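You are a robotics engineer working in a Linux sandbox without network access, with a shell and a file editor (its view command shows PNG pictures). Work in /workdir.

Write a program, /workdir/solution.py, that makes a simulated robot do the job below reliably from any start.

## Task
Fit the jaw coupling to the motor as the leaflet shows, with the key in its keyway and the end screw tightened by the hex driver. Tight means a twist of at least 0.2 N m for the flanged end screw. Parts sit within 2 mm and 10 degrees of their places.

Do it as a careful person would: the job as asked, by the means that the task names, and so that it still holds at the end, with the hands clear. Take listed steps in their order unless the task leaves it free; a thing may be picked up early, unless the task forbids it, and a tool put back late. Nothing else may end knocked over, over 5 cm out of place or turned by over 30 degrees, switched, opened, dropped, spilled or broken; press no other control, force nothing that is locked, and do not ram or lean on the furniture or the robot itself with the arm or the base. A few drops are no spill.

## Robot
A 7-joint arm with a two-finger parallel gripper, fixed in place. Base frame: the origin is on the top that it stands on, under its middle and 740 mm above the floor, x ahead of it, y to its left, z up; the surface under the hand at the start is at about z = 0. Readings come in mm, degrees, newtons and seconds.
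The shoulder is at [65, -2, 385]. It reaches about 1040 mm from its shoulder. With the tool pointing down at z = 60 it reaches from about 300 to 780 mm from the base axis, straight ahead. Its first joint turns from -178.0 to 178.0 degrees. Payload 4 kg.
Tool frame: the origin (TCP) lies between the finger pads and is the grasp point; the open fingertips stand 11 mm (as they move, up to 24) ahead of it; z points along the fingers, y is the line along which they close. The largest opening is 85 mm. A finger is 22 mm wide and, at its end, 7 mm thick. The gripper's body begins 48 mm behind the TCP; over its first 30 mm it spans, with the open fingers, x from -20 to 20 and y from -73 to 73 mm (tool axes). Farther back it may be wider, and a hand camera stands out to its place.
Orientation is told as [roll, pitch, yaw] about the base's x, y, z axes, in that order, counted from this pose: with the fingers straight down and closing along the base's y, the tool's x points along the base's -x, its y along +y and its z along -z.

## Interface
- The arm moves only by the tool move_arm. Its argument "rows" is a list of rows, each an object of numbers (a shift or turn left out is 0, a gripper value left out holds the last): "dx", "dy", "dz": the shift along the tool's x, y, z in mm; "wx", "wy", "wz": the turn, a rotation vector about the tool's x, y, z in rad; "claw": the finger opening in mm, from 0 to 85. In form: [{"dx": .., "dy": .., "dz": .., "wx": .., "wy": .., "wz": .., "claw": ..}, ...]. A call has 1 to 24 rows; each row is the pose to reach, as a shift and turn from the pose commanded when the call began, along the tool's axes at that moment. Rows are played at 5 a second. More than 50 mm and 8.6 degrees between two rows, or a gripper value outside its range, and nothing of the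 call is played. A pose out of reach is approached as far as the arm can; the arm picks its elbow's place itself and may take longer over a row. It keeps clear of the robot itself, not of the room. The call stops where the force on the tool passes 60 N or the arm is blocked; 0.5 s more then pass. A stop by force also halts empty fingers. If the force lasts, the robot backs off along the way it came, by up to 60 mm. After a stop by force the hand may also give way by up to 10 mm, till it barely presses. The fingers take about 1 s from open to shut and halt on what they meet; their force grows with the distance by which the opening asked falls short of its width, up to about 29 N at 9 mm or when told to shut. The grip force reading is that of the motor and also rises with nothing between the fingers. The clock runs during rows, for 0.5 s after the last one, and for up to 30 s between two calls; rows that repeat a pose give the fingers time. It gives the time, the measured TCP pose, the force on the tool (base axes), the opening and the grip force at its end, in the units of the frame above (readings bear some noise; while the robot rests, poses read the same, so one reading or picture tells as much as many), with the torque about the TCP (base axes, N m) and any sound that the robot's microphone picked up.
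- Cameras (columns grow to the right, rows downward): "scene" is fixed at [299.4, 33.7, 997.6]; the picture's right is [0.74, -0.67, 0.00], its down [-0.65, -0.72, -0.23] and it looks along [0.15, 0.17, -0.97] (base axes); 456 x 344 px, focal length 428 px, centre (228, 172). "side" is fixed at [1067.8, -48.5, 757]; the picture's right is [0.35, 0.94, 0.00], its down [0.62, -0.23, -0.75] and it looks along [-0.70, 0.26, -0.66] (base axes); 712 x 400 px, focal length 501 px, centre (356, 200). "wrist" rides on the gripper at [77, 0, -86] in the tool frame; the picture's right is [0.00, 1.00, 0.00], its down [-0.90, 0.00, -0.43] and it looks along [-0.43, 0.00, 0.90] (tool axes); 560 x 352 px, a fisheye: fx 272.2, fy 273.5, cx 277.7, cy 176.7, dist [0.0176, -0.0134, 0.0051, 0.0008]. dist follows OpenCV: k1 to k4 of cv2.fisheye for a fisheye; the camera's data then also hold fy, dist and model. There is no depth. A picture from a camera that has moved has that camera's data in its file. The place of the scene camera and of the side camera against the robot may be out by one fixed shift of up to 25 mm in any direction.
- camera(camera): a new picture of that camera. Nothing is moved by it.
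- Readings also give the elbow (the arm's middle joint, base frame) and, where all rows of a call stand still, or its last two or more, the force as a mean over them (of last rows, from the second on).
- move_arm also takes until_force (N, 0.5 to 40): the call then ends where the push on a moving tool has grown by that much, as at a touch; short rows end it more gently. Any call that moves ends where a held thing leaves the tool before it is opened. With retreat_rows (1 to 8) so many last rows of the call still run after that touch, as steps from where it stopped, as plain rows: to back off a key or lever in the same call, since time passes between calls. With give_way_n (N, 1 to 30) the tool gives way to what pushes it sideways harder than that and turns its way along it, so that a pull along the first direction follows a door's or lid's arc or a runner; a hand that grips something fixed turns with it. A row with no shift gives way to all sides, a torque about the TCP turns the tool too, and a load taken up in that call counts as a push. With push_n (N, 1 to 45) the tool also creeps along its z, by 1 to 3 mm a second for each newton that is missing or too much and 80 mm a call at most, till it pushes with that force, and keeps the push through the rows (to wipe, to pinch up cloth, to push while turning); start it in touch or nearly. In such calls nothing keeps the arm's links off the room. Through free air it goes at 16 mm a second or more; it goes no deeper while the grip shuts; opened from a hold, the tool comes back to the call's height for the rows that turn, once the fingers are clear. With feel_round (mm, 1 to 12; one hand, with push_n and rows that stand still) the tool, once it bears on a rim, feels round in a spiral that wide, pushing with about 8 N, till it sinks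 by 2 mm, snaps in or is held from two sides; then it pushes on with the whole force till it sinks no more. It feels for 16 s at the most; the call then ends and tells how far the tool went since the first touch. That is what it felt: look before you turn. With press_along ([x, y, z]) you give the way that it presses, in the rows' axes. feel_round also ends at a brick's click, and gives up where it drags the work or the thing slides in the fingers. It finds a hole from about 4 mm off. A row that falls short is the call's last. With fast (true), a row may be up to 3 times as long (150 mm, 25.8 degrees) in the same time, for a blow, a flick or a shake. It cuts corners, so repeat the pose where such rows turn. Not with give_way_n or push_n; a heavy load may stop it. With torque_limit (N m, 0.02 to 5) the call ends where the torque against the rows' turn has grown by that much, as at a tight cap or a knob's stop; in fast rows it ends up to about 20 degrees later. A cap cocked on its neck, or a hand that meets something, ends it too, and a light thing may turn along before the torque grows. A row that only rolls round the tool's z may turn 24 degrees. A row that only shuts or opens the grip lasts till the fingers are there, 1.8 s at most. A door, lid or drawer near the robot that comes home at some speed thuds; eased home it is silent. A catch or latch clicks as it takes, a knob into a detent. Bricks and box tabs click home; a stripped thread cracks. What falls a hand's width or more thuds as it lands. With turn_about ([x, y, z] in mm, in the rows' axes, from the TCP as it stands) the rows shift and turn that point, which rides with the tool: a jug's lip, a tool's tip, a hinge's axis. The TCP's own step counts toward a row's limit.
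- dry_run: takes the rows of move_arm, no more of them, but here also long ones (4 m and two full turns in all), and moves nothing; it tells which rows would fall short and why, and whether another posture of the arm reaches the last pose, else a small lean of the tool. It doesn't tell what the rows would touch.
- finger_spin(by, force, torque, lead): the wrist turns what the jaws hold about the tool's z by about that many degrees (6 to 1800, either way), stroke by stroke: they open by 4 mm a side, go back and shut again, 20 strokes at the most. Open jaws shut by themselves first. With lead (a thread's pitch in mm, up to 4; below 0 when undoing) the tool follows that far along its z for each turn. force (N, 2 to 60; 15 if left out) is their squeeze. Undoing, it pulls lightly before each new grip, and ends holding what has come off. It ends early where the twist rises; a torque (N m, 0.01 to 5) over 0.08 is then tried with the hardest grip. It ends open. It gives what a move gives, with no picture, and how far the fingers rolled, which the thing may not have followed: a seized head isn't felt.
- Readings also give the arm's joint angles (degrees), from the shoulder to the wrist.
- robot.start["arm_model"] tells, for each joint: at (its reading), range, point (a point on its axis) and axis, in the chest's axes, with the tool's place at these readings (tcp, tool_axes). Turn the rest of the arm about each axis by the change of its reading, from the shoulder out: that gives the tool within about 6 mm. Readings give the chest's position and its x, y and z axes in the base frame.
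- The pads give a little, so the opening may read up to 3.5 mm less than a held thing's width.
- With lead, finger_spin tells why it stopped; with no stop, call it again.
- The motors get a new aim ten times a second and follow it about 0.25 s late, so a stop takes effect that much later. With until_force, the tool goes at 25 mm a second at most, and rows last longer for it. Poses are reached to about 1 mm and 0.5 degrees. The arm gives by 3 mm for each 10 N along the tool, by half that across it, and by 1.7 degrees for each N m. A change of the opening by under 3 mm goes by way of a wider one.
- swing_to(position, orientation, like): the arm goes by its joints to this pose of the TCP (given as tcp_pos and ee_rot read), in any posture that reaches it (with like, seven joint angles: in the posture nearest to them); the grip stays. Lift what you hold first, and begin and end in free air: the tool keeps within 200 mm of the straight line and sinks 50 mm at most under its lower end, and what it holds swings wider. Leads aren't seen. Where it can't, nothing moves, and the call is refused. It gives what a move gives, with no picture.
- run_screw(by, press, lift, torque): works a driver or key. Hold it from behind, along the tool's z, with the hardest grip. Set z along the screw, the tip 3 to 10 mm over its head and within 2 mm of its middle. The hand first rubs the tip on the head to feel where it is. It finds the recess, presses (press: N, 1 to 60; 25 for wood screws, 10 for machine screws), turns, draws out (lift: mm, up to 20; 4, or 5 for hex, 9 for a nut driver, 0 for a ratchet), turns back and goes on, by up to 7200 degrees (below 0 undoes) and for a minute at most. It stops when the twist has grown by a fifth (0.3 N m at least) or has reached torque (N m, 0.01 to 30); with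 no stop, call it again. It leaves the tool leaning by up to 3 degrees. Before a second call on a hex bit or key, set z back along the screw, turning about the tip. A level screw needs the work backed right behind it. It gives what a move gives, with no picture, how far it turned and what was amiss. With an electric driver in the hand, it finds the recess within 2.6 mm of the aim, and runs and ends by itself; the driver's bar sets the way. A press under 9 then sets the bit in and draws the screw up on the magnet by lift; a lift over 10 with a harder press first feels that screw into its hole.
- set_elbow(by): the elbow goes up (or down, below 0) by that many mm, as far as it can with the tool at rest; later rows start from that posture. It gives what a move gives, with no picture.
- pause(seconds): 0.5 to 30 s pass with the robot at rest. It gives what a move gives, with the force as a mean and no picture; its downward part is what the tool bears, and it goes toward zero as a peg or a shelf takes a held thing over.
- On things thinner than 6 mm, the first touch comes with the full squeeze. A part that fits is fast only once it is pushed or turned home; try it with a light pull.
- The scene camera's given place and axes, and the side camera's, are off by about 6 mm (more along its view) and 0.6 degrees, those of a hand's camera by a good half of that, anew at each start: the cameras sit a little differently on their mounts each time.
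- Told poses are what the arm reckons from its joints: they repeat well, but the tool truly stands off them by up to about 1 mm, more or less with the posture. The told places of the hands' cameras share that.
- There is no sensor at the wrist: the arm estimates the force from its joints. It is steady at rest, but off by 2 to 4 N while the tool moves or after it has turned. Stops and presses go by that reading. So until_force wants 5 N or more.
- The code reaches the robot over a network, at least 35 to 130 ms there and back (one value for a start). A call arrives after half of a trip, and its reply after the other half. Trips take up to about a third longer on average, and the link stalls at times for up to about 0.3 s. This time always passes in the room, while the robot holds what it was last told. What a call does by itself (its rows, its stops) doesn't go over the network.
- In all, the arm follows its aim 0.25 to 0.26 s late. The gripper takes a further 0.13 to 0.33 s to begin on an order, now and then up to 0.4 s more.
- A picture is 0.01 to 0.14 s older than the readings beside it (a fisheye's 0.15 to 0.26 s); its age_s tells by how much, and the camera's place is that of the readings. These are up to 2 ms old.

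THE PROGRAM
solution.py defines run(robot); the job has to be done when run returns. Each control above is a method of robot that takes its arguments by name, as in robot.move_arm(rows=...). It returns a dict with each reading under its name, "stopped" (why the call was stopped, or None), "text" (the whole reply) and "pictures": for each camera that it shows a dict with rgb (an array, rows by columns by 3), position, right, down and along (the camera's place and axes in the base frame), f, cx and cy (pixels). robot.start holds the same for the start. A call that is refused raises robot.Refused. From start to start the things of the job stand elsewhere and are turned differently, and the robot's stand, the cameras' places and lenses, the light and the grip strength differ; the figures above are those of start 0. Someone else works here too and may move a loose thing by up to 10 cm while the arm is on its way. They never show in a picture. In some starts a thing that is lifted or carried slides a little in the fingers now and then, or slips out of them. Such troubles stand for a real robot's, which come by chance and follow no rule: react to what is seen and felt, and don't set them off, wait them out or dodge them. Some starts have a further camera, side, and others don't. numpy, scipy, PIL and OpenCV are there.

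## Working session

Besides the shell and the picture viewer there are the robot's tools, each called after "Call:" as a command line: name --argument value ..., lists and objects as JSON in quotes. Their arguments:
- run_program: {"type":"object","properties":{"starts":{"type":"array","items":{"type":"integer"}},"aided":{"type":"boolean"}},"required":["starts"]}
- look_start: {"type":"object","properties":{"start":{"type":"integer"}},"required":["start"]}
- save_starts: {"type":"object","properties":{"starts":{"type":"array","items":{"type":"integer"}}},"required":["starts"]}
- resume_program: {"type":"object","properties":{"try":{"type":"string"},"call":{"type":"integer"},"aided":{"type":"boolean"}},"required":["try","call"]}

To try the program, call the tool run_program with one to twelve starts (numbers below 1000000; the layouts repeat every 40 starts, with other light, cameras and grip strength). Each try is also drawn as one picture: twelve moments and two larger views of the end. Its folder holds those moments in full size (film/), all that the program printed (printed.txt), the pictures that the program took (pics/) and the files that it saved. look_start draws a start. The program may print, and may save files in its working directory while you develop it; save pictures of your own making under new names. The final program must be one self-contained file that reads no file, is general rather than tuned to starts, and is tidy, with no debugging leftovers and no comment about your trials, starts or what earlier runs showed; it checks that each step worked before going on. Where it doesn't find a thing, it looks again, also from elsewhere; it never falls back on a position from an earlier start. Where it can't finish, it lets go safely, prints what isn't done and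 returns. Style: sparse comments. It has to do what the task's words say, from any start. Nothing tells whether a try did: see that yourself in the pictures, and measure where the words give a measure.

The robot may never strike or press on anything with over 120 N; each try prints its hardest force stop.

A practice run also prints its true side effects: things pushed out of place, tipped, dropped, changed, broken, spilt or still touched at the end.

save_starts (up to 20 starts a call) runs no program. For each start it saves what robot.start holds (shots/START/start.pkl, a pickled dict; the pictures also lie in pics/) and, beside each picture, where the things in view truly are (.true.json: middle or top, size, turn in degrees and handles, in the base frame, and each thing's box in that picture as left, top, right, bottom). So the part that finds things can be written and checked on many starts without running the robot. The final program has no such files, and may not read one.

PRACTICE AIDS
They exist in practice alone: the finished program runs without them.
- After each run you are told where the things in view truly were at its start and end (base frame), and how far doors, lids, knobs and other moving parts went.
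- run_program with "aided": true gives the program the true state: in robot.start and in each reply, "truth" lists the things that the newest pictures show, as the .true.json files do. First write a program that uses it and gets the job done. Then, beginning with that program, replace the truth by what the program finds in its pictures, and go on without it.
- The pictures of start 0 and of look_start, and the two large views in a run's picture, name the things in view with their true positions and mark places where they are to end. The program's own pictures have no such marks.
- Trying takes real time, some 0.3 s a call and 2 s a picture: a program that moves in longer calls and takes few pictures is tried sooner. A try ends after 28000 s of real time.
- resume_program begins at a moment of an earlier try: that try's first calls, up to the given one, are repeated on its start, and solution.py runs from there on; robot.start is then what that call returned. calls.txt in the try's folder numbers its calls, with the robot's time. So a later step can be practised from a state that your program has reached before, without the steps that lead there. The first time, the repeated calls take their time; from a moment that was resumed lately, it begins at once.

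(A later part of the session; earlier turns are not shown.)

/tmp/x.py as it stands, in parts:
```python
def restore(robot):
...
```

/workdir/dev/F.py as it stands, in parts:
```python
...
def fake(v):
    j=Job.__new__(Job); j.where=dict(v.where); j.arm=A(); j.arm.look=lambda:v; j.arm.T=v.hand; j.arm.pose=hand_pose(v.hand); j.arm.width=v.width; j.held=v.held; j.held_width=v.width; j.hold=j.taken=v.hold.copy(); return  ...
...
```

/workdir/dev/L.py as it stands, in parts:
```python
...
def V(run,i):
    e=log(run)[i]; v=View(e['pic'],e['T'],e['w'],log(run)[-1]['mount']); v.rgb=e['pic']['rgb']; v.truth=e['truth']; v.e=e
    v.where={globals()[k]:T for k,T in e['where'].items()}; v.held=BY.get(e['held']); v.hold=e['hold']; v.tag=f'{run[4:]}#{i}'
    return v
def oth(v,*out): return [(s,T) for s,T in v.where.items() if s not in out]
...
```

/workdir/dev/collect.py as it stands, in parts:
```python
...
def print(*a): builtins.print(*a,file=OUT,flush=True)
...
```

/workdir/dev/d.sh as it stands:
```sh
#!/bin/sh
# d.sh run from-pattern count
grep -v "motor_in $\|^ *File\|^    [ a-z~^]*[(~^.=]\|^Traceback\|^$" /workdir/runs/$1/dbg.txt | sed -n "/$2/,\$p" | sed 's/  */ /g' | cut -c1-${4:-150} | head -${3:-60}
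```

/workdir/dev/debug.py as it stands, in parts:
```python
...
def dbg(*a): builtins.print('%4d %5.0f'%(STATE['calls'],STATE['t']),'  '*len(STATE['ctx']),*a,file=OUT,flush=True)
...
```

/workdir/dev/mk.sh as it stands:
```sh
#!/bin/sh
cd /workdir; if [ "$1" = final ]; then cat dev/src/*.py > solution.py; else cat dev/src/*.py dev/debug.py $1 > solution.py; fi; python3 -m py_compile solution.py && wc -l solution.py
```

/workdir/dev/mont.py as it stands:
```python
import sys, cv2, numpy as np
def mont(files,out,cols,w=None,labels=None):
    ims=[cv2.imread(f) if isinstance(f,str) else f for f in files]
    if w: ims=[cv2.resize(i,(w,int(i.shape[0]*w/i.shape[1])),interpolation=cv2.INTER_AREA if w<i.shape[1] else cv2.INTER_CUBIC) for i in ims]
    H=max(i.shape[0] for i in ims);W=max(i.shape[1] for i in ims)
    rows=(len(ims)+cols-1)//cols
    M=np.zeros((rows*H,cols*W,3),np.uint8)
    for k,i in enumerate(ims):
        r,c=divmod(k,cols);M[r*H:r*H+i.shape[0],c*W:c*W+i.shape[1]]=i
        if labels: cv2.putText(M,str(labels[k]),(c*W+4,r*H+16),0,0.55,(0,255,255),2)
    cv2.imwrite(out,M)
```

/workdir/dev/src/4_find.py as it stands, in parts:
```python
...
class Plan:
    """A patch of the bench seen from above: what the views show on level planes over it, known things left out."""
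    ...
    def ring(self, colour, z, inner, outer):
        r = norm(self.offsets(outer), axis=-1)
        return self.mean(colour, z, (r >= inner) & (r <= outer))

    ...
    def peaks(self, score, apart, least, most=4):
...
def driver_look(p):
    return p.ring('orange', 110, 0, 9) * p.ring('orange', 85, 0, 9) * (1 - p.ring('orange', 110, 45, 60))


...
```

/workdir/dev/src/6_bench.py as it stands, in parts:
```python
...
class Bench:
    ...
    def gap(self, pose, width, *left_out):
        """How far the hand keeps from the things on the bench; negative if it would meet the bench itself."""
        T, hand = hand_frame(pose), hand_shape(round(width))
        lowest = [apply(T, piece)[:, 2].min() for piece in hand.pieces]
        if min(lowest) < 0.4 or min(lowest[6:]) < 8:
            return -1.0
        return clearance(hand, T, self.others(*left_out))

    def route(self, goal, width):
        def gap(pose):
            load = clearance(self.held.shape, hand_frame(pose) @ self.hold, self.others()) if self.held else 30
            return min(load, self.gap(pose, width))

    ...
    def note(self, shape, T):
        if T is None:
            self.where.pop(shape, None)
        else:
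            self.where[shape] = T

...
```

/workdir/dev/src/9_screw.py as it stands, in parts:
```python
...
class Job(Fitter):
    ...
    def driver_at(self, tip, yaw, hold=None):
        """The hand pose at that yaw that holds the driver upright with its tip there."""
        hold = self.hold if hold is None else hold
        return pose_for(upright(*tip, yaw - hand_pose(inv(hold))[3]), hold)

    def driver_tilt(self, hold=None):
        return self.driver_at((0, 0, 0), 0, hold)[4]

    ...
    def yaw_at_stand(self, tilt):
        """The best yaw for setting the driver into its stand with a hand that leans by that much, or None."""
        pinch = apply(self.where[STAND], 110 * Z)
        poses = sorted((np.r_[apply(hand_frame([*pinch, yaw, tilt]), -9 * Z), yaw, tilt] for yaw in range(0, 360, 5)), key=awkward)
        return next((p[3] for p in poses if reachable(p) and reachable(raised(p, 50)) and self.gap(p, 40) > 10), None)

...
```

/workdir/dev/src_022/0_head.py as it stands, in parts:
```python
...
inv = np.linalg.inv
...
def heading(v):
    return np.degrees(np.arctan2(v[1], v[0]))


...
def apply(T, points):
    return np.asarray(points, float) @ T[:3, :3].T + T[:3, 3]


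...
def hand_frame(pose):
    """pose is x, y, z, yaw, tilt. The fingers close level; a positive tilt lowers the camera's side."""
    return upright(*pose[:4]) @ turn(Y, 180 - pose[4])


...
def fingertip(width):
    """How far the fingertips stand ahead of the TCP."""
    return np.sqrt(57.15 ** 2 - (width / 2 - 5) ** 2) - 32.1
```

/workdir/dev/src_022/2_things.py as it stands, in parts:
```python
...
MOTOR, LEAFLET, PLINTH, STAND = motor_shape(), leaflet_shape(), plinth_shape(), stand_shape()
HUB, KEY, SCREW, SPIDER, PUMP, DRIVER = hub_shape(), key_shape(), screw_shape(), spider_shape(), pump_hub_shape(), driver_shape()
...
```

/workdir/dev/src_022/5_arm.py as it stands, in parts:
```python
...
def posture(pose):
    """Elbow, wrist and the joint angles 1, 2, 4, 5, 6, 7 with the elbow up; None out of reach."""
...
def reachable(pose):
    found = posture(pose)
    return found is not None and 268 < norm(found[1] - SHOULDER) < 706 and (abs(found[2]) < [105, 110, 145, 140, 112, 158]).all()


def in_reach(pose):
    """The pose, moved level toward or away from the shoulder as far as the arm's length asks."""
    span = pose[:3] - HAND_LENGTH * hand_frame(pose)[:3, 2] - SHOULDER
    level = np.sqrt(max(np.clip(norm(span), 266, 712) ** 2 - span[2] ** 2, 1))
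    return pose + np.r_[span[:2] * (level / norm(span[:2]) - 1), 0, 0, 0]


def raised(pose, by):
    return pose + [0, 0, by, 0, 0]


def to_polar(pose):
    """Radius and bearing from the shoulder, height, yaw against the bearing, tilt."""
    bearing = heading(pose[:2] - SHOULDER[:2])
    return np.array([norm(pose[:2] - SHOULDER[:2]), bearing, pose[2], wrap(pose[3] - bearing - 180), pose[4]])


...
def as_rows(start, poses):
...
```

```bash
cd /workdir/dev; ./d.sh 026_start8 "tighten" 60 190 | grep -v "motor_in" | head -50; echo; head -3 ../runs/026_start4/dbg.txt | cut -c1-600; ./d.sh 026_start4 "mount end screw" 30 190
```

```text
 302 362 tighten
 306 366 <follow #61 False err[-0.1 -0.4 0. ] yaw0 tilt 0/0
 306 366 <grip False polar [659. -15. 240. 0. -0.] w 39.2/39
 306 366 search hex driver
 315 376 DRY would fall short: row 4, 5, 6, 7, 8, 9, 10, 11, 12, 13 (row 4: joint 7 at its end (1 is at the shoulder); short by 3.0 mm and 7.0 
 315 376 <examine #63 True err[ 0.1 -0. 0. ] yaw0 tilt 0/0
 319 380 <follow #64 False err[ 0.1 -0. 0. ] yaw0 tilt 0/0
 319 380 <grip False polar [659. -15. 240. 0. -0.] w 39.2/39
 319 380 search hex driver
 328 390 DRY would fall short: row 4, 5, 6, 7, 8, 9, 10, 11, 12, 13 (row 4: joint 7 at its end (1 is at the shoulder); short by 3.0 mm and 7.0 
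 328 390 <examine #66 True err[ 0.5 -0.1 0. ] yaw0 tilt 0/0
 332 394 <follow #67 False err[ 0.5 -0.1 0. ] yaw0 tilt 0/0
 332 394 <grip False polar [659. -15. 240. 0. -0.] w 39.2/39
 332 394 search hex driver
 341 404 DRY would fall short: row 4, 5, 6, 7, 8, 9, 10, 11, 12, 13 (row 4: joint 7 at its end (1 is at the shoulder); short by 3.0 mm and 7.0 
 341 404 <examine #69 True err[ 0. -0.2 0. ] yaw0 tilt 0/0
 345 409 <follow #70 False err[ 0. -0.2 0. ] yaw0 tilt 0/0
 345 409 <grip False polar [659. -15. 240. 0. -0.] w 39.5/39
 345 409 search hex driver
 354 418 DRY would fall short: row 4, 5, 6, 7, 8, 9, 10, 11, 12, 13 (row 4: joint 7 at its end (1 is at the shoulder); short by 3.0 mm and 7.0 
 354 418 <examine #72 True err[ 0.3 -0. 0. ] yaw0 tilt 0/0
 358 423 <follow #73 False err[ 0.3 -0. 0. ] yaw0 tilt 0/0
 358 423 <grip False polar [658. -15. 240. 0. -0.] w 39.2/39
 358 423 search hex driver
 367 432 DRY would fall short: row 4, 5, 6, 7, 8, 9, 10, 11, 12, 13 (row 4: joint 7 at its end (1 is at the shoulder); short by 3.0 mm and 7.0 
 367 432 <examine #75 True err[ 0.4 -0.1 0. ] yaw0 tilt 0/0
 371 437 <follow #76 False err[ 0.4 -0.1 0. ] yaw0 tilt 0/0
 371 437 <grip False polar [659. -15. 239. -0. 0.] w 39.5/39
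 371 437 search hex driver
 380 446 DRY would fall short: row 4, 5, 6, 7, 8, 9, 10, 11, 12, 13 (row 4: joint 7 at its end (1 is at the shoulder); short by 3.0 mm and 8.0 
 380 446 <examine #78 True err[ 0.2 -0. 0. ] yaw0 tilt 0/0
 384 451 <follow #79 False err[ 0.2 -0. 0. ] yaw0 tilt 0/0
 384 451 <grip False polar [659. -15. 240. 0. -0.] w 39.2/39
 384 451 search hex driver
 393 460 DRY would fall short: row 4, 5, 6, 7, 8, 9, 10, 11, 12, 13 (row 4: joint 7 at its end (1 is at the shoulder); short by 3.0 mm and 8.0 
 393 460 <examine #81 True err[ 0.2 -0. 0. ] yaw0 tilt 0/0
 397 465 <follow #82 False err[ 0.2 -0. 0. ] yaw0 tilt 0/0
 397 465 <grip False polar [660. -15. 240. 0. 0.] w 39.5/39
 397 465 search hex driver
 406 475 DRY would fall short: row 4, 5, 6, 7, 8, 9, 10, 11, 12, 13 (row 4: joint 7 at its end (1 is at the shoulder); short by 3.0 mm and 7.0 
 406 475 <examine #84 True err[-0.1 -0. 0. ] yaw0 tilt 0/0
 410 479 <follow #85 False err[-0.1 -0. 0. ] yaw0 tilt 0/0
 410 479 <grip False polar [659. -15. 240. 0. 0.] w 39.5/39
 410 479 TROUBLE in tighten the hex driver could not be picked up
 411 480 tighten
 411 480 search hex driver
 420 491 DRY would fall short: row 4, 5, 6, 7, 8, 9, 10, 11, 12, 13 (row 4: joint 7 at its end (1 is at the shoulder); short by 3.0 mm and 7.0 
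 420 491 <examine #87 True err[ 0.1 -0.1 0. ] yaw0 tilt 0/0
 424 496 <follow #88 False err[ 0.1 -0.1 0. ] yaw0 tilt 0/0
 424 496 <grip False polar [659. -15. 239. -0. 0.] w 39.2/39

   1     1    STOP move_arm stopped in row 1: the arm was blocked (arm near the robot's body); the commanded pose is now the measured one [-24.4, 477.4, 388.9] [-1.6, -1.1, -1.0] 85.1
  59    62  <survey mount [ 2.87 -1.33 -2.7   0.26 -0.16  0.28] motor [240.4 537.3   0. ] y45 motor hub [331.5 405.3   0.2] y172; pump hub [ 76.8 432.1   0.2] y73; spider [116.4 579.8   0.4] y7; end screw [408.4 657.1  -0.1] y0; key [402.2 549.4   0. ] y11; hex driver [488.7 706.    4. ] y0;
  59    62  mount motor hub
 141 169 mount end screw
 141 169 set_aside end screw
 141 169 TROUBLE in set_aside the end screw lies where the hand cannot take it
 142 171 mount end screw
 142 171 set_aside end screw
 142 171 TROUBLE in set_aside the end screw lies where the hand cannot take it
 143 172 mount end screw
 143 172 set_aside end screw
 143 172 TROUBLE in set_aside the end screw lies where the hand cannot take it
 144 174 mount end screw
 144 174 set_aside end screw
 144 174 TROUBLE in set_aside the end screw lies where the hand cannot take it
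 145 175 mount end screw
 145 175 set_aside end screw
 145 175 TROUBLE in set_aside the end screw lies where the hand cannot take it
 145 175 Traceback (most recent call last):
 try: _run(Spy(robot))
 try: r=f(self,*a,**k)
 try: r=f(self,*a,**k)
 raise Trouble(f'the {part.name} lies where the hand cannot take it')
<run_path>.Trouble: the end screw lies where the hand cannot take it
```

```bash
cd /workdir/dev; cat L.py | head -70; cat F.py; ./d.sh 026_start39 "mount key" 90 170 | grep -v motor_in
```

```text
import glob,pickle,time,sys
exec(''.join(open(f).read() for f in sorted(glob.glob('/workdir/dev/src/*.py'))))
from mont import mont
np.set_printoptions(precision=2,suppress=True,linewidth=170)
def load(run,tags=None,mount=np.zeros(6)):
    out=[]
    for tag,pic,T,w,truth in pickle.load(open(f'/workdir/runs/{run}/log.pkl','rb')):
        if tags and tag not in tags: continue
        v=View(pic,T,w,mount); v.tag=tag; v.rgb=pic['rgb']; v.truth={t['name']:t for t in truth or []}; out.append(v)
    return out
def zoom(v,centre,half,size=480,pts=None,gamma=1,col=(0,255,0)):
    k=size/2/half; m=v.project(centre)-half
    im=cv2.warpAffine(np.ascontiguousarray(v.rgb[...,::-1]),np.array([[k,0,-k*m[0]],[0,k,-k*m[1]]]),(size,size),flags=cv2.INTER_CUBIC)
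    if gamma!=1: im=(255*(im/255.)**gamma).astype(np.uint8)
    if pts is not None:
        for p in (v.project(pts)-m)*k: cv2.circle(im,(int(round(p[0]*16)),int(round(p[1]*16))),16,col,-1,cv2.LINE_AA,4)
    return im
M0=np.array([1.88,0.43,-3.8,-0.49,0.23,-0.3])
def xload(run,name,w=85):
    pic,(p,R)=pickle.load(open(f'/workdir/runs/{run}_start0/x_{name}.pkl','rb')); T=shift(*p); T[:3,:3]=R
    v=View(pic,T,w,M0); v.rgb=pic['rgb']; v.tag=name; return v
def over(v,shape,T,half,size=480,gamma=1,others=()):
    return zoom(v,apply(T,shape.points.mean(0)),half,size,apply(T,v.edges_of(shape,T,others)[:,:3]),gamma)
BY={p.name:p for p in (*PARTS,HEX_DRIVER)}
TRUE={'motor hub':('motor hub',19.5),'key':('shaft key',12),'end screw':('flanged end screw',11.25),'spider':('coupling spider',7.5),'pump hub':('pump hub',19.5),'hex driver':('hex driver',67)}
_L={}
def log(run):
    if run not in _L: _L[run]=pickle.load(open(f'/workdir/runs/{run}/log.pkl','rb'))
    return _L[run]
def V(run,i):
    e=log(run)[i]; v=View(e['pic'],e['T'],e['w'],log(run)[-1]['mount']); v.rgb=e['pic']['rgb']; v.truth=e['truth']; v.e=e
    v.where={globals()[k]:T for k,T in e['where'].items()}; v.held=BY.get(e['held']); v.hold=e['hold']; v.tag=f'{run[4:]}#{i}'
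    return v
def oth(v,*out): return [(s,T) for s,T in v.where.items() if s not in out]
def trueT(v,part):
    n,h=TRUE[part.name]; t=v.truth[n]; return upright(*t['centre'],t['yaw'])@shift(z=-h)
from L import *
import L as LL
class A: pass
def fake(v):
    j=Job.__new__(Job); j.where=dict(v.where); j.arm=A(); j.arm.look=lambda:v; j.arm.T=v.hand; j.arm.pose=hand_pose(v.hand); j.arm.width=v.width; j.held=v.held; j.held_width=v.width; j.hold=j.taken=v.hold.copy(); return j
def err(v,part,T):
    n,h=TRUE[part.name]; t=v.truth.get(n)
    if not t: return '-'
    d=turn(Z,-hand_pose(v.hand)[3])[:3,:3]@(apply(T,[0,0,h])-t['centre'])
    return '%s y%.0f t%.0f/%d'%(d.round(1),wrap(heading(T[:3,0])-t['yaw'],part.period) if part.period else 0,tilt_of(T),t['tilt'])
 136 169 mount key
 136 169 set_aside key
 140 176 <follow #29 True err[-0.8 1.4 0. ] yaw2 tilt 90/90
 143 178 <follow #30 True err[-0.6 0.5 0.1] yaw1 tilt 90/90
 148 184 <feel False left [-0.43 0.74 -0.15] foot F [1. 1.2 1.9]
 154 189 <grip True polar [468. 9. 26. 37. 0.] w 5.9/22
 155 190 put_down [405.1 93.5 3. ] y30
 158 193 <inspect_hold #32 hold [-18.91 -0.02 22.69] pitch 89.9 err[-0.6 0.4 0.1] yaw31 tilt 90/90 a0.93
 160 196 <feel False left [0.06 0.26 2.33] foot 2.8 F [ 0.1 -0.7 2.8]
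 164 201 set_aside key
 168 204 <follow #33 True err[-0.8 -0.2 0. ] yaw-0 tilt 90/90
 171 206 <follow #34 True err[-0.5 -0.3 0. ] yaw-1 tilt 90/90
 173 210 <feel False left [ 0.17 -0.29 -0.73] foot F [-1. -0.2 -0.2]
 180 216 <grip True polar [369. 16. 26. 14. -0.] w 5.9/22
 181 216 put_down [383.5 89.5 3. ] y-0
 184 219 <inspect_hold #36 hold [-12.53 -0.01 22.55] pitch 90.2 err[-0.1 0.2 -0.6] yaw7 tilt 90/90 a0.74
 186 223 <feel True left [-0.2 0.13 2.52] foot 3.0 F [-0.3 0.2 0.5]
 189 226 set_aside key
 193 229 <follow #37 True err[-0.6 -0.5 0. ] yaw0 tilt 90/90
 196 232 <follow #38 True err[ 0.1 -0.5 0.1] yaw0 tilt 90/90
 198 235 <feel False left [-0.61 0.08 0.29] foot F [-1.1 -1.7 -0.2]
 205 241 <grip True polar [346. 15. 26. -16. 0.] w 5.9/22
 206 242 put_down [375.1 93.5 3. ] y30
 209 244 <inspect_hold #40 hold [-11.57 0.08 22.53] pitch 89.6 err[0.1 0.3 0.3] yaw-0 tilt 90/90 a0.78
 214 250 <feel True left [ 0.22 -0.03 2.75] foot 3.2 F [ 0.8 -0.6 1. ]
 217 253 set_aside key
 221 256 <follow #41 True err[-0.8 0.5 -0. ] yaw1 tilt 90/90
 224 259 <follow #42 True err[0.1 0.3 0.1] yaw-0 tilt 90/90
 226 263 <feel False left [0.39 0.02 0.41] foot F [-0.9 0. -0.1]
 233 269 <grip True polar [342. 17. 27. 13. 0.] w 5.9/22
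 234 270 put_down [375.1 93.5 3. ] y30
 237 272 <inspect_hold #44 hold [-13.52 -0.02 23.41] pitch 89.8 err[0.4 0.4 0.2] yaw-37 tilt 90/90 a0.88
 242 277 <feel False left [ 0.19 -0.07 2.73] foot 3.2 F [0.5 2.6 3.8]
 246 282 set_aside key
 250 285 <follow #45 True err[-0.7 0.2 -0. ] yaw-1 tilt 90/90
 253 287 <follow #46 True err[-0.3 0.4 0. ] yaw-0 tilt 90/90
 258 294 <feel False left [ 0.55 -0.16 0.04] foot F [-0.1 -0.4 1.9]
 265 299 <grip True polar [341. 17. 26. 14. -0.] w 5.9/22
 266 300 put_down [375.1 93.5 3. ] y30
 269 302 <inspect_hold #48 hold [-11.7 -0.03 22.69] pitch 90.1 err[ 0.9 0.3 -0.2] yaw-38 tilt 90/90 a0.80
 274 307 <feel True left [ 0.47 -0.5 2.59] foot 3.1 F [ 0.5 -0.4 1.8]
 277 311 set_aside key
 281 314 <follow #49 True err[-1.1 -0.5 -0. ] yaw-1 tilt 90/90
 284 316 <follow #50 True err[-0.5 -0.2 0. ] yaw-0 tilt 90/90
 286 320 <feel False left [ 0.42 -0.22 -0.25] foot F [-1.6 -0.4 1.8]
 293 326 <grip True polar [342. 17. 26. 14. 0.] w 5.9/22
 294 327 put_down [375.1 93.5 3. ] y30
 297 329 <inspect_hold #52 hold [-13.12 -0.03 22.84] pitch 89.8 err[1. 0.3 0.2] yaw-24 tilt 90/90 a0.91
 302 335 <feel True left [0.53 0.42 2.61] foot 3.1 F [-0.3 -0.3 2.1]
 305 338 set_aside key
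 309 341 <follow #53 True err[-0.9 -0.3 -0. ] yaw-0 tilt 90/90
 312 343 <follow #54 True err[ 0.1 -0.2 0. ] yaw-0 tilt 90/90
 317 349 <feel False left [ 0.02 -0.36 0.05] foot F [-0.9 0.2 1.2]
 324 355 <grip True polar [341. 17. 26. 14. 0.] w 5.9/22
 325 356 put_down [375.1 93.5 3. ] y30
 328 358 <inspect_hold #56 hold [-11.93 -0. 22.7 ] pitch 89.9 err[-0.5 0.2 -0.2] yaw-12 tilt 90/90 a0.63
 333 363 <feel True left [-0.21 -0.26 3.32] foot 3.9 F [-0.8 -0.9 3.2]
 338 367 set_aside key
 342 370 <follow #57 True err[-0. -0.6 0. ] yaw-1 tilt 90/90
 345 373 <follow #58 True err[0. 0.4 0.1] yaw1 tilt 90/90
 347 377 <feel False left [ 0.35 -0.44 -0.28] foot F [0.4 0.1 1.5]
 354 382 <grip True polar [340. 17. 27. 14. 0.] w 5.9/22
 355 383 put_down [375.1 93.5 3. ] y30
 358 385 <inspect_hold #60 hold [-12.07 0.01 23.61] pitch 89.9 err[ 0.5 -0.3 0.4] yaw-0 tilt 90/90 a0.79
 360 389 <feel True left [ 0.06 -0.04 2.73] foot 3.2 F [0.1 1.7 0.2]
 363 392 set_aside key
 367 395 <follow #61 True err[-1. 1. -0.] yaw2 tilt 90/90
 370 397 <follow #62 True err[-0.3 1.3 -0. ] yaw-0 tilt 90/90
 373 402 <feel False left [ 0.37 -0.07 -0.91] foot F [-0.5 0.7 0.7]
 380 408 <grip True polar [341. 17. 26. 13. 0.] w 5.9/22
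 381 408 put_down [375.1 93.5 3. ] y30
 384 410 <inspect_hold #64 hold [-11.72 0.03 23.33] pitch 89.8 err[0.1 0.1 0.1] yaw0 tilt 90/90 a0.53
 389 416 <feel True left [0.54 0.54 2.21] foot 2.7 F [0.2 1.5 1.9]
 394 421 TROUBLE in mount the key could not be picked up
 395 422 mount key
 395 422 set_aside key
 399 425 <follow #65 True err[-0.3 0.2 -0. ] yaw-0 tilt 90/90
 402 427 <follow #66 True err[0.5 0.2 0. ] yaw0 tilt 90/90
 405 432 <feel False left [ 0.05 0.11 -0.14] foot F [ 2.3 -0.3 -0.3]
 408 434 <grip True polar [341. 17. 26. 13. -0.] w 5.9/22
 409 435 put_down [375.1 93.5 3. ] y30
 412 437 <inspect_hold #68 hold [-11.86 -0.04 23.04] pitch 90.0 err[-0. -0.2 0.4] yaw-11 tilt 90/90 a0.76
 417 443 <feel True left [0.18 0.29 2.56] foot 3.1 F [-0.1 0.3 -0.2]
 420 446 set_aside key
 424 449 <follow #69 True err[-0.5 -0.1 0. ] yaw-1 tilt 90/90
 427 451 <follow #70 True err[-0.3 -0.2 -0. ] yaw-1 tilt 90/90
 430 456 <feel False left [-0.75 -0.25 0.8 ] foot F [0.8 1.5 1.4]
 437 462 <grip True polar [340. 17. 26. 13. 0.] w 5.9/22
 438 462 put_down [375.1 93.5 3. ] y30
 441 464 <inspect_hold #72 hold [-12.76 -0.01 22.55] pitch 89.7 err[ 0.4 -0.4 0.3] yaw-16 tilt 90/90 a0.87
```

View /workdir/runs/026_start4/film.png

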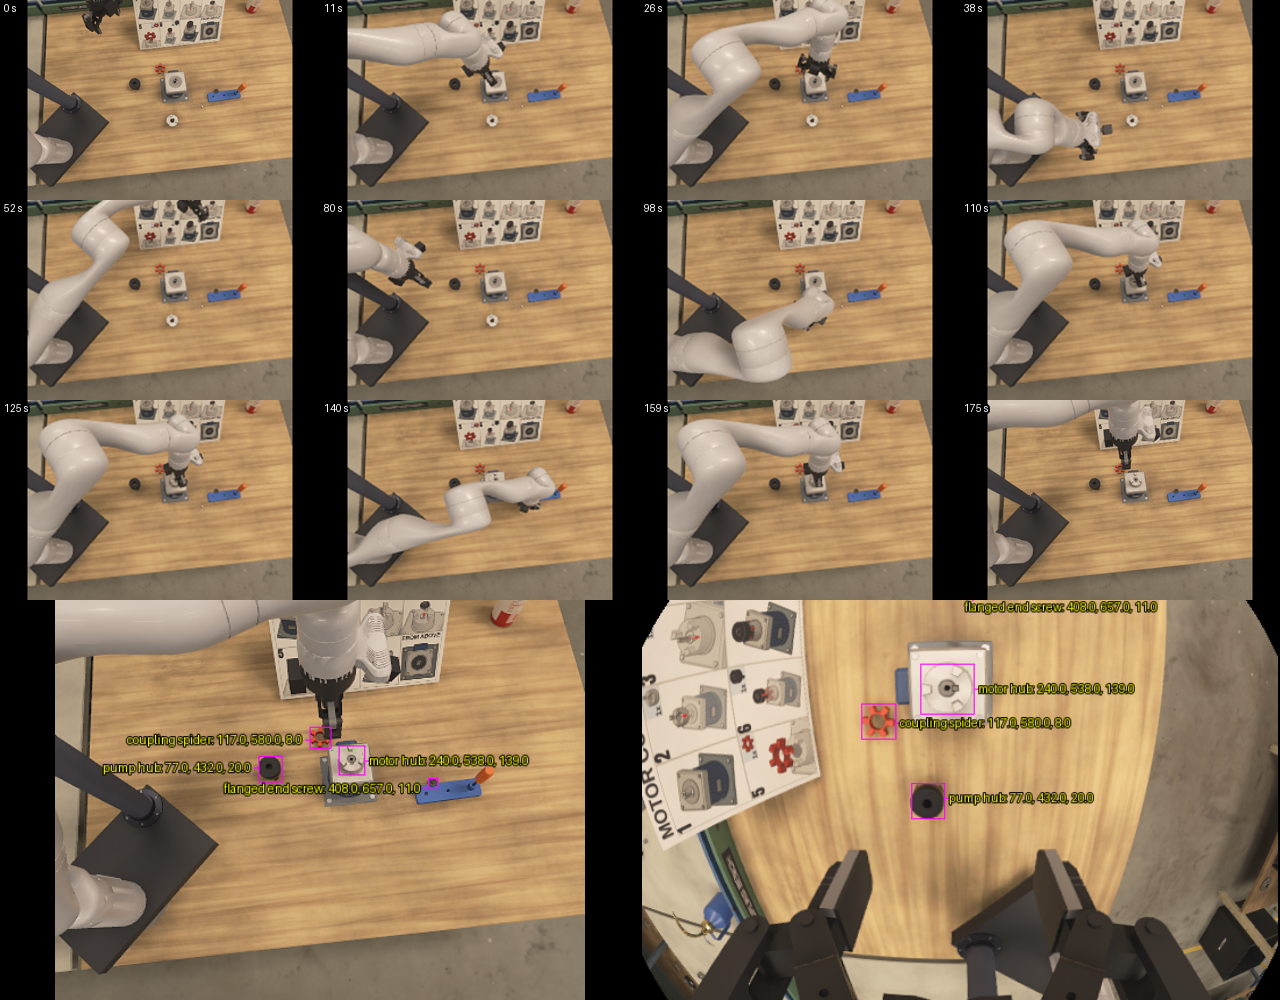

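```bash
cd /workdir/dev; cat > t1.py <<'E'
from F import *
v=V('026_start4',-1); j=fake(V('026_start4',-3)); j.held=None; j.where=dict(v.where)
for k,T in v.e['where'].items(): print(k,T[:3,3],heading(T[:3,0]).round())
T=j.where[SCREW]; print(apply(inv(j.where[STAND]),T[:3,3]))
for grip in [(15.7,3,24),(20,3,9)]:
  for tilt in (0,-12,12,-22,22,-32,32):
    height,depth,width=grip; out=[]
    for yaw in range(0,360,15):
        pose = np.r_[apply(T, height * Z) - (fingertip(width) - depth) * hand_frame([0, 0, 0, yaw, tilt])[:3, 2], yaw, tilt]
        if reachable(pose) and reachable(raised(pose,60)): out.append((int(to_polar(pose)[3]),round(j.gap(pose,width+7,SCREW),1)))
    print(grip,tilt,out)
E
python3 t1.py
```

```text
MOTOR [240.37 537.28   0.  ] 45.0
LEAFLET [ 45.51 816.38   0.  ] 46.0
PLINTH [0. 0. 0.] 0.0
STAND [488.82 705.78   0.  ] 47.0
HUB [240.37 537.28 119.5 ] 45.0
KEY [247.02 530.63 119.  ] -45.0
SCREW [408.39 657.14  -0.14] 0.0
SPIDER [116.42 579.76   0.37] 7.0
PUMP [ 76.81 432.1    0.17] 73.0
DRIVER [488.73 705.99   4.  ] 0.0
[-90.53  25.28  -0.14]
(15.7, 3, 24) 0 []
(15.7, 3, 24) -12 [(-47, np.float64(-1.1)), (-32, np.float64(-1.1)), (-17, np.float64(-1.2)), (-2, np.float64(-1.1)), (13, np.float64(-1.1)), (28, np.float64(-1.1)), (43, np.float64(-1.1))]
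(15.7, 3, 24) 12 [(132, np.float64(-1.1)), (147, np.float64(-1.1)), (-151, np.float64(-1.1)), (-136, np.float64(-1.1))]
(15.7, 3, 24) -22 [(-62, np.float64(-2.8)), (-47, np.float64(-2.8)), (-32, np.float64(-2.8)), (-17, np.float64(-2.8)), (-2, np.float64(-2.8)), (13, np.float64(-2.8)), (28, np.float64(-2.8)), (43, np.float64(-2.8)), (58, np.float64(-2.8))]
(15.7, 3, 24) 22 [(117, np.float64(-2.8)), (132, np.float64(-2.8)), (147, np.float64(-2.8)), (162, np.float64(-2.8)), (-166, np.float64(-2.8)), (-151, np.float64(-2.8)), (-136, np.float64(-2.8)), (-121, np.float64(-2.8))]
(15.7, 3, 24) -32 [(-62, np.float64(-4.4)), (-47, np.float64(-4.4)), (-32, np.float64(-4.4)), (-17, np.float64(-4.4)), (-2, np.float64(-4.4)), (13, np.float64(-4.4)), (28, np.float64(-4.4)), (43, np.float64(-4.4)), (58, np.float64(-4.4))]
(15.7, 3, 24) 32 [(117, np.float64(-4.4)), (132, np.float64(-4.4)), (147, np.float64(-12.8)), (162, np.float64(-11.1)), (-166, np.float64(-4.4)), (-151, np.float64(-4.4)), (-136, np.float64(-4.4)), (-121, np.float64(-4.4))]
(20, 3, 9) 0 []
(20, 3, 9) -12 [(-47, np.float64(1.5)), (-32, np.float64(0.1)), (-17, np.float64(-0.0)), (-2, np.float64(2.7)), (13, np.float64(2.7)), (28, np.float64(2.5)), (43, np.float64(2.4))]
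(20, 3, 9) 12 [(132, np.float64(2.4)), (147, np.float64(2.5)), (-151, np.float64(2.5)), (-136, np.float64(2.4))]
(20, 3, 9) -22 [(-62, np.float64(1.0)), (-47, np.float64(0.9)), (-32, np.float64(1.0)), (-17, np.float64(1.0)), (-2, np.float64(1.0)), (13, np.float64(1.0)), (28, np.float64(1.0)), (43, np.float64(1.0)), (58, np.float64(1.0))]
(20, 3, 9) 22 [(117, np.float64(1.0)), (132, np.float64(0.9)), (147, np.float64(1.0)), (162, np.float64(1.0)), (-166, np.float64(1.0)), (-151, np.float64(1.0)), (-136, np.float64(1.0)), (-121, np.float64(1.0))]
(20, 3, 9) -32 [(-62, np.float64(-0.4)), (-47, np.float64(-0.4)), (-32, np.float64(-0.4)), (-17, np.float64(-0.4)), (-2, np.float64(-0.4)), (13, np.float64(-0.4)), (28, np.float64(-0.4)), (43, np.float64(-0.4)), (58, np.float64(-0.4))]
(20, 3, 9) 32 [(117, np.float64(-0.4)), (132, np.float64(-0.4)), (147, np.float64(-9.3)), (162, np.float64(-8.7)), (-166, np.float64(-0.4)), (-151, np.float64(-0.4)), (-136, np.float64(-0.4)), (-121, np.float64(-0.4))]
```

```bash
cd /workdir/dev; cat > t2.py <<'E'
from F import *
ims=[]
for i in (61,63): 
    v=V('026_start8',i); ims.append(cv2.resize(v.rgb[...,::-1],None,fx=1,fy=1))
v=V('026_start8',61); old=v.where[DRIVER]; others=oth(v,DRIVER); spot=apply(old,DRIVER.middle)
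plan=Plan([v],spot,130,2.5,others); s=driver_look(plan); print(s.max(), plan.peaks(s,20,0.1,3))
print([plan.ring('orange',z,0,9).max() for z in (110,85)], plan.ring('orange',110,45,60).max())
for i in (41,42,44,46): 
    v=V('026_start33',i); ims.append(v.rgb[...,::-1].copy())
cv2.imwrite('/tmp/a.png',np.vstack([np.hstack(ims[i:i+2]) for i in (0,2,4)]))
E
python3 t2.py
```

```text
0.0 []
[np.float32(0.0), np.float32(0.0)] 0.0
```

View /tmp/a.png

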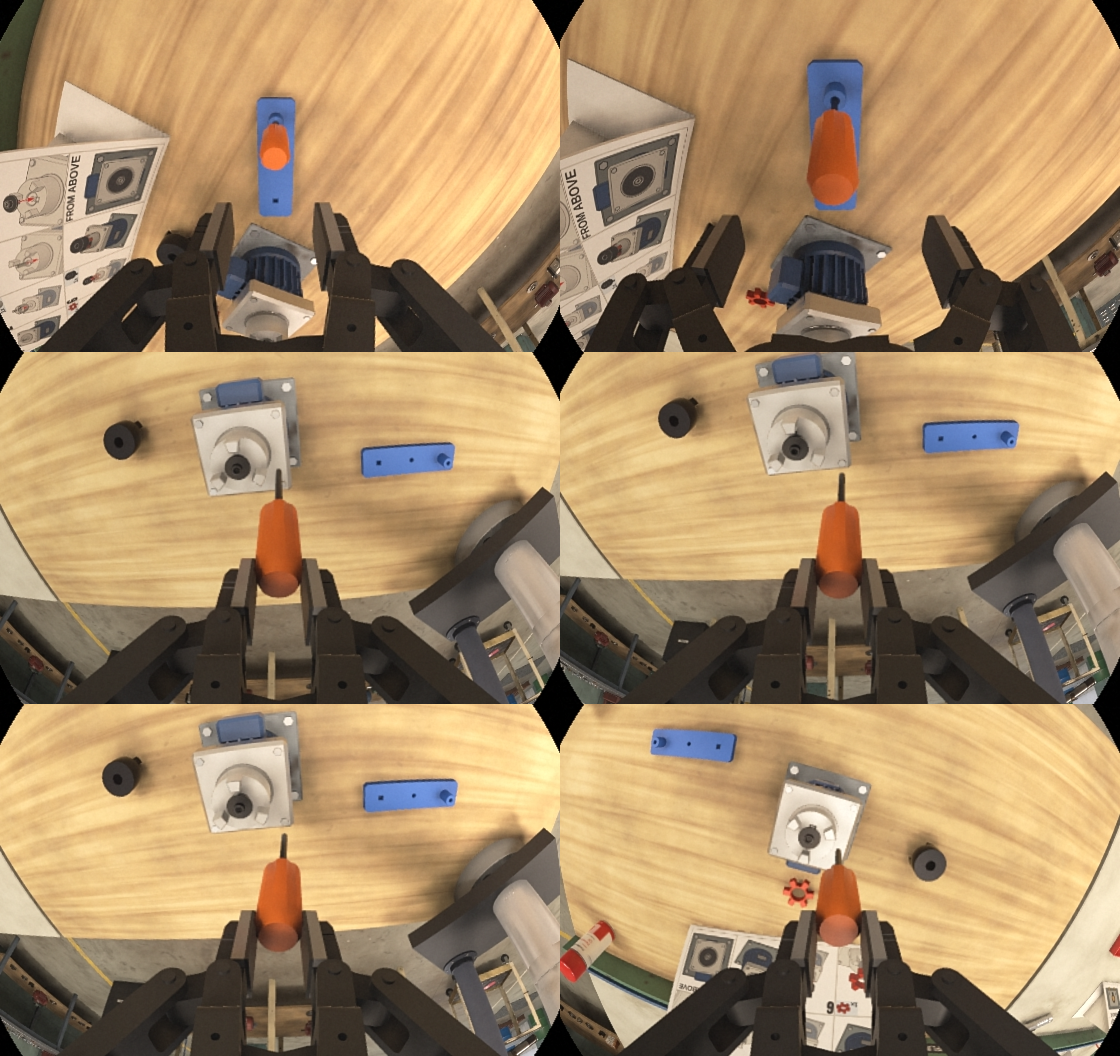

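```bash
cd /workdir/dev; grep -h -B3 "slipped out" ../runs/02[3-6]_*/dbg.txt | grep -v "^--\|motor_in" | sed 's/  */ /g' | cut -c1-130 | head -60; grep -B4 -A1 "way is blocked" ../runs/026_start0/dbg.txt | sed 's/  */ /g' | cut -c1-220 | head -30
```

```text
 102 138 <follow #21 True err[ 0.2 -0.4 -0.5] yaw-0 tilt 0/0
 104 143 <feel False left [-0.46 0.5 -0.72] foot F [1.5 0. 1. ]
 111 150 <grip True polar [647. 34. 24. -94. 0.] w 54.7/71
 112 150 TROUBLE in mount the motor hub slipped out of the fingers
 66 88 <follow #15 True err[ 0. -0.2 -0.6] yaw-1 tilt 0/0
 68 94 <feel False left [0.73 0.33 0.04] foot F [-0.4 1.2 -0.1]
 75 100 <grip True polar [571. 41. 24. -74. -0.] w 54.8/71
 78 102 TROUBLE in inspect_hold the motor hub slipped out of the fingers
 114 150 <inspect_hold #21 hold [-0.13 0.12 23.68] pitch -0.2 err[ 0.5 -0.2 0. ] yaw0 tilt 0/1 a0.83
 114 150 insert motor hub
 115 152 STOP move_arm stopped in row 7: the held thing left the tool; the commanded pose is now the measured one [642.1, 199.2, 1
 116 153 TROUBLE in insert the motor hub slipped out of the fingers
 617 828 <inspect_hold #73 hold [ 0.48 -0.39 36.3 ] pitch -0.4 err[ 1.1 -0.4 0.2] yaw0 tilt 0/0 a0.84
 617 828 insert pump hub
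 618 830 STOP move_arm stopped in row 8: the held thing left the tool; the commanded pose is now the measured one [488.0, 32.2, 22
 619 831 TROUBLE in insert the pump hub slipped out of the fingers
 572 724 <follow #69 True err[ 0.1 -0.9 -0.5] yaw0 tilt 0/0
 574 728 <feel False left [-0.08 0. -0.49] foot F [ 1.7 0.3 -0.2]
 581 735 <grip True polar [534. 33. 36. 31. 0.] w 53.1/70
 582 736 TROUBLE in mount the pump hub slipped out of the fingers
 324 382 <feel False left [-1.1 -0.5 -2.5] foot 163.6 F [-1.3 -1. -0.7]
 324 382 <enter False head [536.6 170.18 157.71] tip [537.61 169.85 163.61]
 329 388 <feel True left [-1.2 -0.19 10.1 ] foot 161.3 F [1. 0.8 1. ]
 330 389 TROUBLE in twist the hex driver slipped out of the fingers
 80 104 <inspect_hold #17 hold [-1.05 -0.22 23.74] pitch 0.2 err[ 0.4 0.1 -0.5] yaw-1 tilt 0/1 a0.73
 80 104 insert motor hub
 81 106 STOP move_arm stopped in row 8: the held thing left the tool; the commanded pose is now the measured one [507.7, 340.9, 19
 82 108 TROUBLE in insert the motor hub slipped out of the fingers
 670 684 <grip True polar [339. 17. 27. 13. -0.] w 5.9/22
 671 685 put_down [375.1 93.5 3. ] y30
 672 686 STOP move_arm stopped in row 3: the held thing left the tool; the commanded pose is now the measured one [384.9, 99.7, 51
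 673 687 TROUBLE in put_down the key slipped out of the fingers
 508 728 <enter True head [550.01 210.54 153.5 ] tip [549.63 210.7 150.8 ]
 508 728 swivel 32
 513 735 <swivel tilt 32.3 hold [53.15 -0.17 96.08] err[-2.9 -0.3 -1.2] yaw0 tilt 0/3
 514 736 <feel False left [-0.3 0.4 -0.8] foot 158.7 F [ 1.3 0.4 -1. ]
 520 745 TROUBLE in put_back the way is blocked
 520 745 put_back
 526 752 TROUBLE in put_back the way is blocked
 526 752 put_back
 532 759 TROUBLE in put_back the way is blocked
 532 759 put_back
 538 765 TROUBLE in put_back the way is blocked
 538 765 put_back
```

```bash
cd /workdir/dev; ./d.sh 026_start0 "mount pump" 60 200 | grep -v "motor_in"; ./d.sh 026_start8 "mount key" 16 170 | grep -v motor_in; nproc
```

```text
 611 857 mount pump hub
 615 862 <follow #67 True err[ 0.4 -0.9 -0.6] yaw0 tilt 0/0
 618 865 <follow #68 True err[ 1. -0.8 -0.5] yaw0 tilt 0/0
 620 869 <feel False left [ 0.32 0.51 -0.51] foot F [-0.2 1.3 0.7]
 627 876 <grip True polar [320. 50. 37. -28. 0.] w 53.2/70
 630 878 <inspect_hold #70 hold [-0.56 -0.14 37.19] pitch -0.1 err[ 1.3 -0.3 0.3] yaw1 tilt 1/0 a0.82
 630 878 insert pump hub
 633 884 <inspect_hold #71 hold [-0.56 -0.02 37.07] pitch -0.4 err[ 0.9 -0.1 0.1] yaw0 tilt 0/0 a0.90
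 639 889 <inspect_hold #72 hold [-0.77 -0.03 37. ] pitch -0.3 err[ 1. -0.7 -0.1] yaw-0 tilt 0/0 a0.91
 644 897 <feel True left [ 0.36 -0.3 3.27] foot 145.2 F [-0.1 -0.7 -2. ]
 653 906 <offset_of (-0.64,-12.24,0.89) [([551.0, 210.0, 165.0], -120.0, 0)]
 653 906 take_again pump hub [549.8 210.5 144.4] y108
 655 914 <feel False left [ 0.51 -0.07 0.45] foot F [-0.3 0. -0.1]
 656 916 TROUBLE in mount the pump hub is not in its place
 656 916 mount pump hub
 659 918 <inspect_hold #75 hold [-1.25 -0.08 36.52] pitch -0.8 err[ 1.6 -0.5 0.4] yaw1 tilt 0/0 a0.92
 659 918 insert pump hub
 662 921 <inspect_hold #76 hold [-1.07 -0.09 36.51] pitch -0.9 err[ 0.7 -0.5 0.1] yaw1 tilt 0/0 a0.91
 665 924 <inspect_hold #77 hold [-0.97 -0.21 36.51] pitch -0.8 err[ 1.6 -0.2 -0.5] yaw1 tilt 0/1 a0.91
 670 932 <feel True left [0.42 0.37 3.65] foot 145.4 F [ 0.7 -0.8 -0.8]
 679 941 <offset_of (-0.85,-0.16,0.86) [([551.0, 211.0, 165.0], -121.0, 0)]
 121 162 mount key
 121 162 set_aside key
 125 169 <follow #27 True err[-0.3 0.3 0. ] yaw-0 tilt 90/90
 128 172 <follow #28 True err[0.4 0.3 0. ] yaw0 tilt 90/90
 130 175 <feel False left [-0.24 1. -0.02] foot F [-0.2 -0.2 0. ]
 137 181 <grip True polar [543. -20. 27. 32. -15.] w 5.3/13
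 138 182 put_down [ 589.2 -270.9 3. ] y-21
 141 186 <inspect_hold #30 hold [ 1.68 0.35 25.43] pitch 105.1 err[-0.2 -0.1 -0.3] yaw4 tilt 90/90 a0.78
 146 192 <feel True left [ 0.29 -0.03 2.48] foot 2.9 F [-1.4 -1. 1.4]
 149 195 set_aside key
 153 200 <follow #31 True err[ 1.7 6.6 -0. ] yaw-1 tilt 90/90
 156 202 <follow #32 False err[ 1.6 6.6 -0. ] yaw-1 tilt 90/90
 156 202 <grip False polar [582. -28. 88. -2. -45.] w 12.9/13
 156 202 search key
 168 217 <examine #35 True err[ 0. -0.1 0. ] yaw-1 tilt 90/90
 168 217 set_aside key
2
```

```bash
cd /workdir/dev; sed -n '512,560p' ../runs/026_start0/calls.txt | cut -c1-260; ./d.sh 026_start0 "swivel 32" 30 200 | tail -22
```

```text
512 734.9 s pause
513 735.0 s camera
514 736.4 s move_arm
515 739.3 s move_arm
516 740.4 s pause
517 741.5 s move_arm
518 742.7 s pause
519 743.9 s move_arm
520 745.1 s pause
521 746.2 s move_arm
522 747.4 s pause
523 748.5 s move_arm
524 749.6 s pause
525 750.7 s move_arm
526 751.8 s pause
527 752.9 s move_arm
528 754.1 s pause
529 755.2 s move_arm
530 756.3 s pause
531 757.4 s move_arm
532 758.6 s pause
533 759.7 s move_arm
534 760.8 s pause
535 761.9 s move_arm
536 763.1 s pause
537 764.2 s move_arm
538 765.3 s pause
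539 766.5 s move_arm
540 767.6 s pause
541 768.7 s move_arm
542 769.9 s pause
543 775.9 s move_arm
544 777.0 s pause
545 777.2 s camera
546 778.1 s move_arm
547 779.7 s move_arm
548 780.6 s move_arm
549 781.5 s move_arm
550 785.5 s move_arm
551 786.4 s move_arm
552 787.2 s move_arm
553 790.6 s move_arm
554 791.5 s move_arm
555 792.5 s move_arm
556 793.6 s pause
557 793.8 s camera
558 794.7 s move_arm
559 795.5 s move_arm
560 796.4 s move_arm
 532 759 put_back
 538 765 TROUBLE in put_back the way is blocked
 538 765 put_back
 545 777 <sight_tip #57 hold [51.5 0.31 97.11] err[-2.4 0.2 -0.9] yaw0 tilt 1/3
 550 786 <feel True left [ 0.96 0.18 13.79] foot 10.8 F [-0.8 0.2 2.2]
 553 791 <feel True left [ 1.36 0.08 13.89] foot 10.9 F [0.9 0.6 1.5]
 554 792 <touch 10.9 for 12.0
 557 794 <sight_tip #58 hold [51.63 0.09 95.73] err[-2.7 0.2 0. ] yaw0 tilt 0/4
 566 807 <feel True left [-0.67 0.44 2.93] foot 4.0 F [ 0.8 -0.5 3.2]
 569 811 mount spider
 573 816 <follow #59 True err[-0.2 -0.1 -0.4] yaw-1 tilt 0/0
 576 819 <follow #60 True err[-0.2 -0.2 -0.3] yaw-1 tilt 0/0
 578 823 <feel False left [ 0.3 -0.11 0.39] foot F [-0.3 0.5 1.6]
 585 830 <grip True polar [510. 37. 29. 93. -0.] w 53.2/69
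 588 832 <inspect_hold #62 hold [-0.47 0.07 28.5 ] pitch 0.1 err[-0.7 -0.2 1.2] yaw0 tilt 0/0 a0.82
 588 832 insert spider
 591 838 <inspect_hold #63 hold [-0.46 -0.09 28.54] pitch 0.1 err[0.3 0.1 0.8] yaw1 tilt 0/1 a0.84
 591 838 <motor_in [ 0.2 -0.18 -0.3 ]
 597 843 <inspect_hold #64 hold [-0.41 -0.15 28.55] pitch 0.2 err[-0. -0.4 0.7] yaw0 tilt 0/0 a0.90
 597 843 <motor_in [ 0.36 0.09 -0.22]
 602 849 <feel False left [ 0.4 -0.41 0.06] foot 151.3 F [-1.5 0.9 0.5]
 611 857 <offset_of (0.64,-0.43,0.95) [([550.0, 210.0, 152.0], -120.0, 0)]
```

```bash
cd /workdir/dev; for r in 026_start23 026_start39 026_start3; do grep -A7 "slipped out" ../runs/$r/dbg.txt | grep -v "motor_in" | sed 's/  */ /g' | cut -c1-130 | head -16; done
```

```text
 116 153 TROUBLE in insert the motor hub slipped out of the fingers
 117 154 mount motor hub
 117 154 search motor hub
 129 168 <examine #24 True err[-0.3 0.2 -0.3] yaw0 tilt 0/0
 133 174 <follow #25 True err[-0.2 -0.1 -0.5] yaw-0 tilt 0/0
 136 177 <follow #26 True err[-0.1 -0.1 -0.5] yaw-0 tilt 0/0
 138 182 <feel False left [ 0.08 -0.04 0.37] foot F [-2.4 1.4 1.7]
 145 189 <grip True polar [655. 23. 24. 42. -0.] w 53.4/70
--
 619 831 TROUBLE in insert the pump hub slipped out of the fingers
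 620 832 mount pump hub
 620 832 search pump hub
 632 847 <examine #76 True err[-0.3 -0.2 -0.5] yaw-0 tilt 0/0
 636 854 <follow #77 True err[ 0.9 -0.5 -0.6] yaw-12 tilt 0/0
 639 857 <follow #78 True err[ 1.1 -0.3 -0.7] yaw0 tilt 0/0
 642 862 <feel False left [-0.03 -1.15 -0.19] foot F [-1.8 0.1 1.6]
 82 108 TROUBLE in insert the motor hub slipped out of the fingers
 83 108 mount motor hub
 83 108 search motor hub
 95 122 <examine #20 True err[ 0.2 0.2 -0.6] yaw0 tilt 0/0
 99 127 <follow #21 True err[ 0.4 0.4 -0.5] yaw-0 tilt 0/0
 102 130 <follow #22 True err[ 0.4 0.5 -0.5] yaw0 tilt 0/0
 104 135 <feel False left [0.75 0.84 0.2 ] foot F [-0.8 0.8 1.2]
 111 141 <grip True polar [545. 39. 24. 67. -0.] w 53.3/70
--
 673 687 TROUBLE in put_down the key slipped out of the fingers
 674 688 mount key
 674 688 search key
 686 701 <examine #106 True err[ 0.4 -0. 0.1] yaw-1 tilt 90/90
 686 701 set_aside key
 690 706 <follow #107 True err[-0.4 1.2 0. ] yaw2 tilt 90/90
 693 709 <follow #108 True err[0.5 0.3 0. ] yaw-1 tilt 90/90
 582 736 TROUBLE in mount the pump hub slipped out of the fingers
 583 736 STOP move_arm stopped in row 2: the held thing left the tool; the commanded pose is now the measured one [510.3, 290.4, 1
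 585 738 mount pump hub
 585 738 search pump hub
 597 752 <examine #73 True err[-0.6 -0.1 -0.4] yaw-1 tilt 0/0
 601 757 <follow #74 True err[ 0.1 -0.6 -0.6] yaw-0 tilt 0/0
 604 759 <follow #75 True err[ 0.4 -0.5 -0.5] yaw-0 tilt 0/0
 606 763 <feel False left [-0.38 0.44 -0.51] foot F [-1.3 0.3 0.9]
```

```bash
cd /workdir/dev; cat st.py; python3 st.py 026_start0 514 > /tmp/x.py; cat >> /tmp/x.py <<'E'
def _run(robot):
    job=restore(robot)
    yaw=job.yaw_at_stand(job.driver_tilt()); stand=job.where[STAND]
    goal=in_reach(job.driver_at(stand[:3,3]+67*Z,yaw)); path=job.route(goal,job.arm.width)
    dbg(job.arm.joints, posture(job.arm.pose)[2])
    for p in path: dbg(to_polar(p), posture(p)[2])
    for k in range(3):
        path=job.route(goal,job.arm.width)
        r=robot.move_arm(rows=as_rows(job.arm.T,path[:24])); job.arm.note(r); dbg(r['text'][:700]); dbg(to_polar(job.arm.pose))
E
./mk.sh /tmp/x.py
```

```text
"""st.py run call -> prints python text that restores the Job state logged last before that call"""
import sys,pickle,numpy as np
run,call=sys.argv[1],int(sys.argv[2])
L=pickle.load(open(f'/workdir/runs/{run}/log.pkl','rb'))
e=[x for x in L if x['call']<=call][-1]; n=[x for x in L if x['call']>call]
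print('def restore(robot):\n    job=Job(robot); job.arm.mount=np.array(%r)'%L[-1]['mount'].tolist())
for k,T in e['where'].items(): print('    job.where[%s]=np.array(%r)'%(k,T.round(5).tolist()))
if e['held']:
    print('    job.held=[p for p in (*PARTS,HEX_DRIVER) if p.name==%r][0]; job.hold=job.taken=np.array(%r); job.held_width=job.arm.width'%(e['held'],e['hold'].round(6).tolist()))
print('    return job')
1644 solution.py
```

Call:
resume_program --try "026_start0" --call 514 --aided true

```text
start 0: the program ran to its end; ended at 736 s after 0 calls; force stops 0; side effects: wc driver is still touched; picture: runs/027_start0/film.png
truly, at the start (base frame, mm): motor hub middle [679.0, 181.0, 20.0], turned -7.0 degrees; shaft key middle [606.0, 124.0, 12.0], turned -127.0 degrees; coupling spider middle [467.0, 309.0, 8.0], turned -19.0 degrees; pump hub middle [265.0, 246.0, 20.0], turned -143.0 degrees; flanged end screw middle [749.0, 365.0, 11.0], turned -80.0 degrees; leaflet middle [440.0, 540.0, 133.0], turned -5.0 degrees
truly, at the end (base frame, mm): motor hub middle [550.0, 210.0, 139.0], turned 0.0 degrees; shaft key middle [550.0, 201.0, 131.0], turned -91.0 degrees; coupling spider middle [467.0, 309.0, 8.0], turned -19.0 degrees; pump hub middle [265.0, 246.0, 20.0], turned -143.0 degrees; flanged end screw middle [550.0, 210.0, 141.0], turned -126.0 degrees; hex driver middle [548.0, 213.0, 227.0], turned 152.0 degrees; parts block middle [811.0, 231.0, 17.0], turned -15.0 degrees; leaflet middle [440.0, 540.0, 133.0], turned -5.0 degrees
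ENDED TypeError("unsupported operand type(s) for -: 'NoneType' and 'float'")
```

```bash
cd /workdir/dev; sed -i 's/^    job=restore(robot)$/    job=restore(robot); job.hold=inv(job.arm.T)@upright(*apply(job.arm.T,[53.15,-0.17,96.08]))/' /tmp/x.py; ./mk.sh /tmp/x.py
```

```text
1644 solution.py
```

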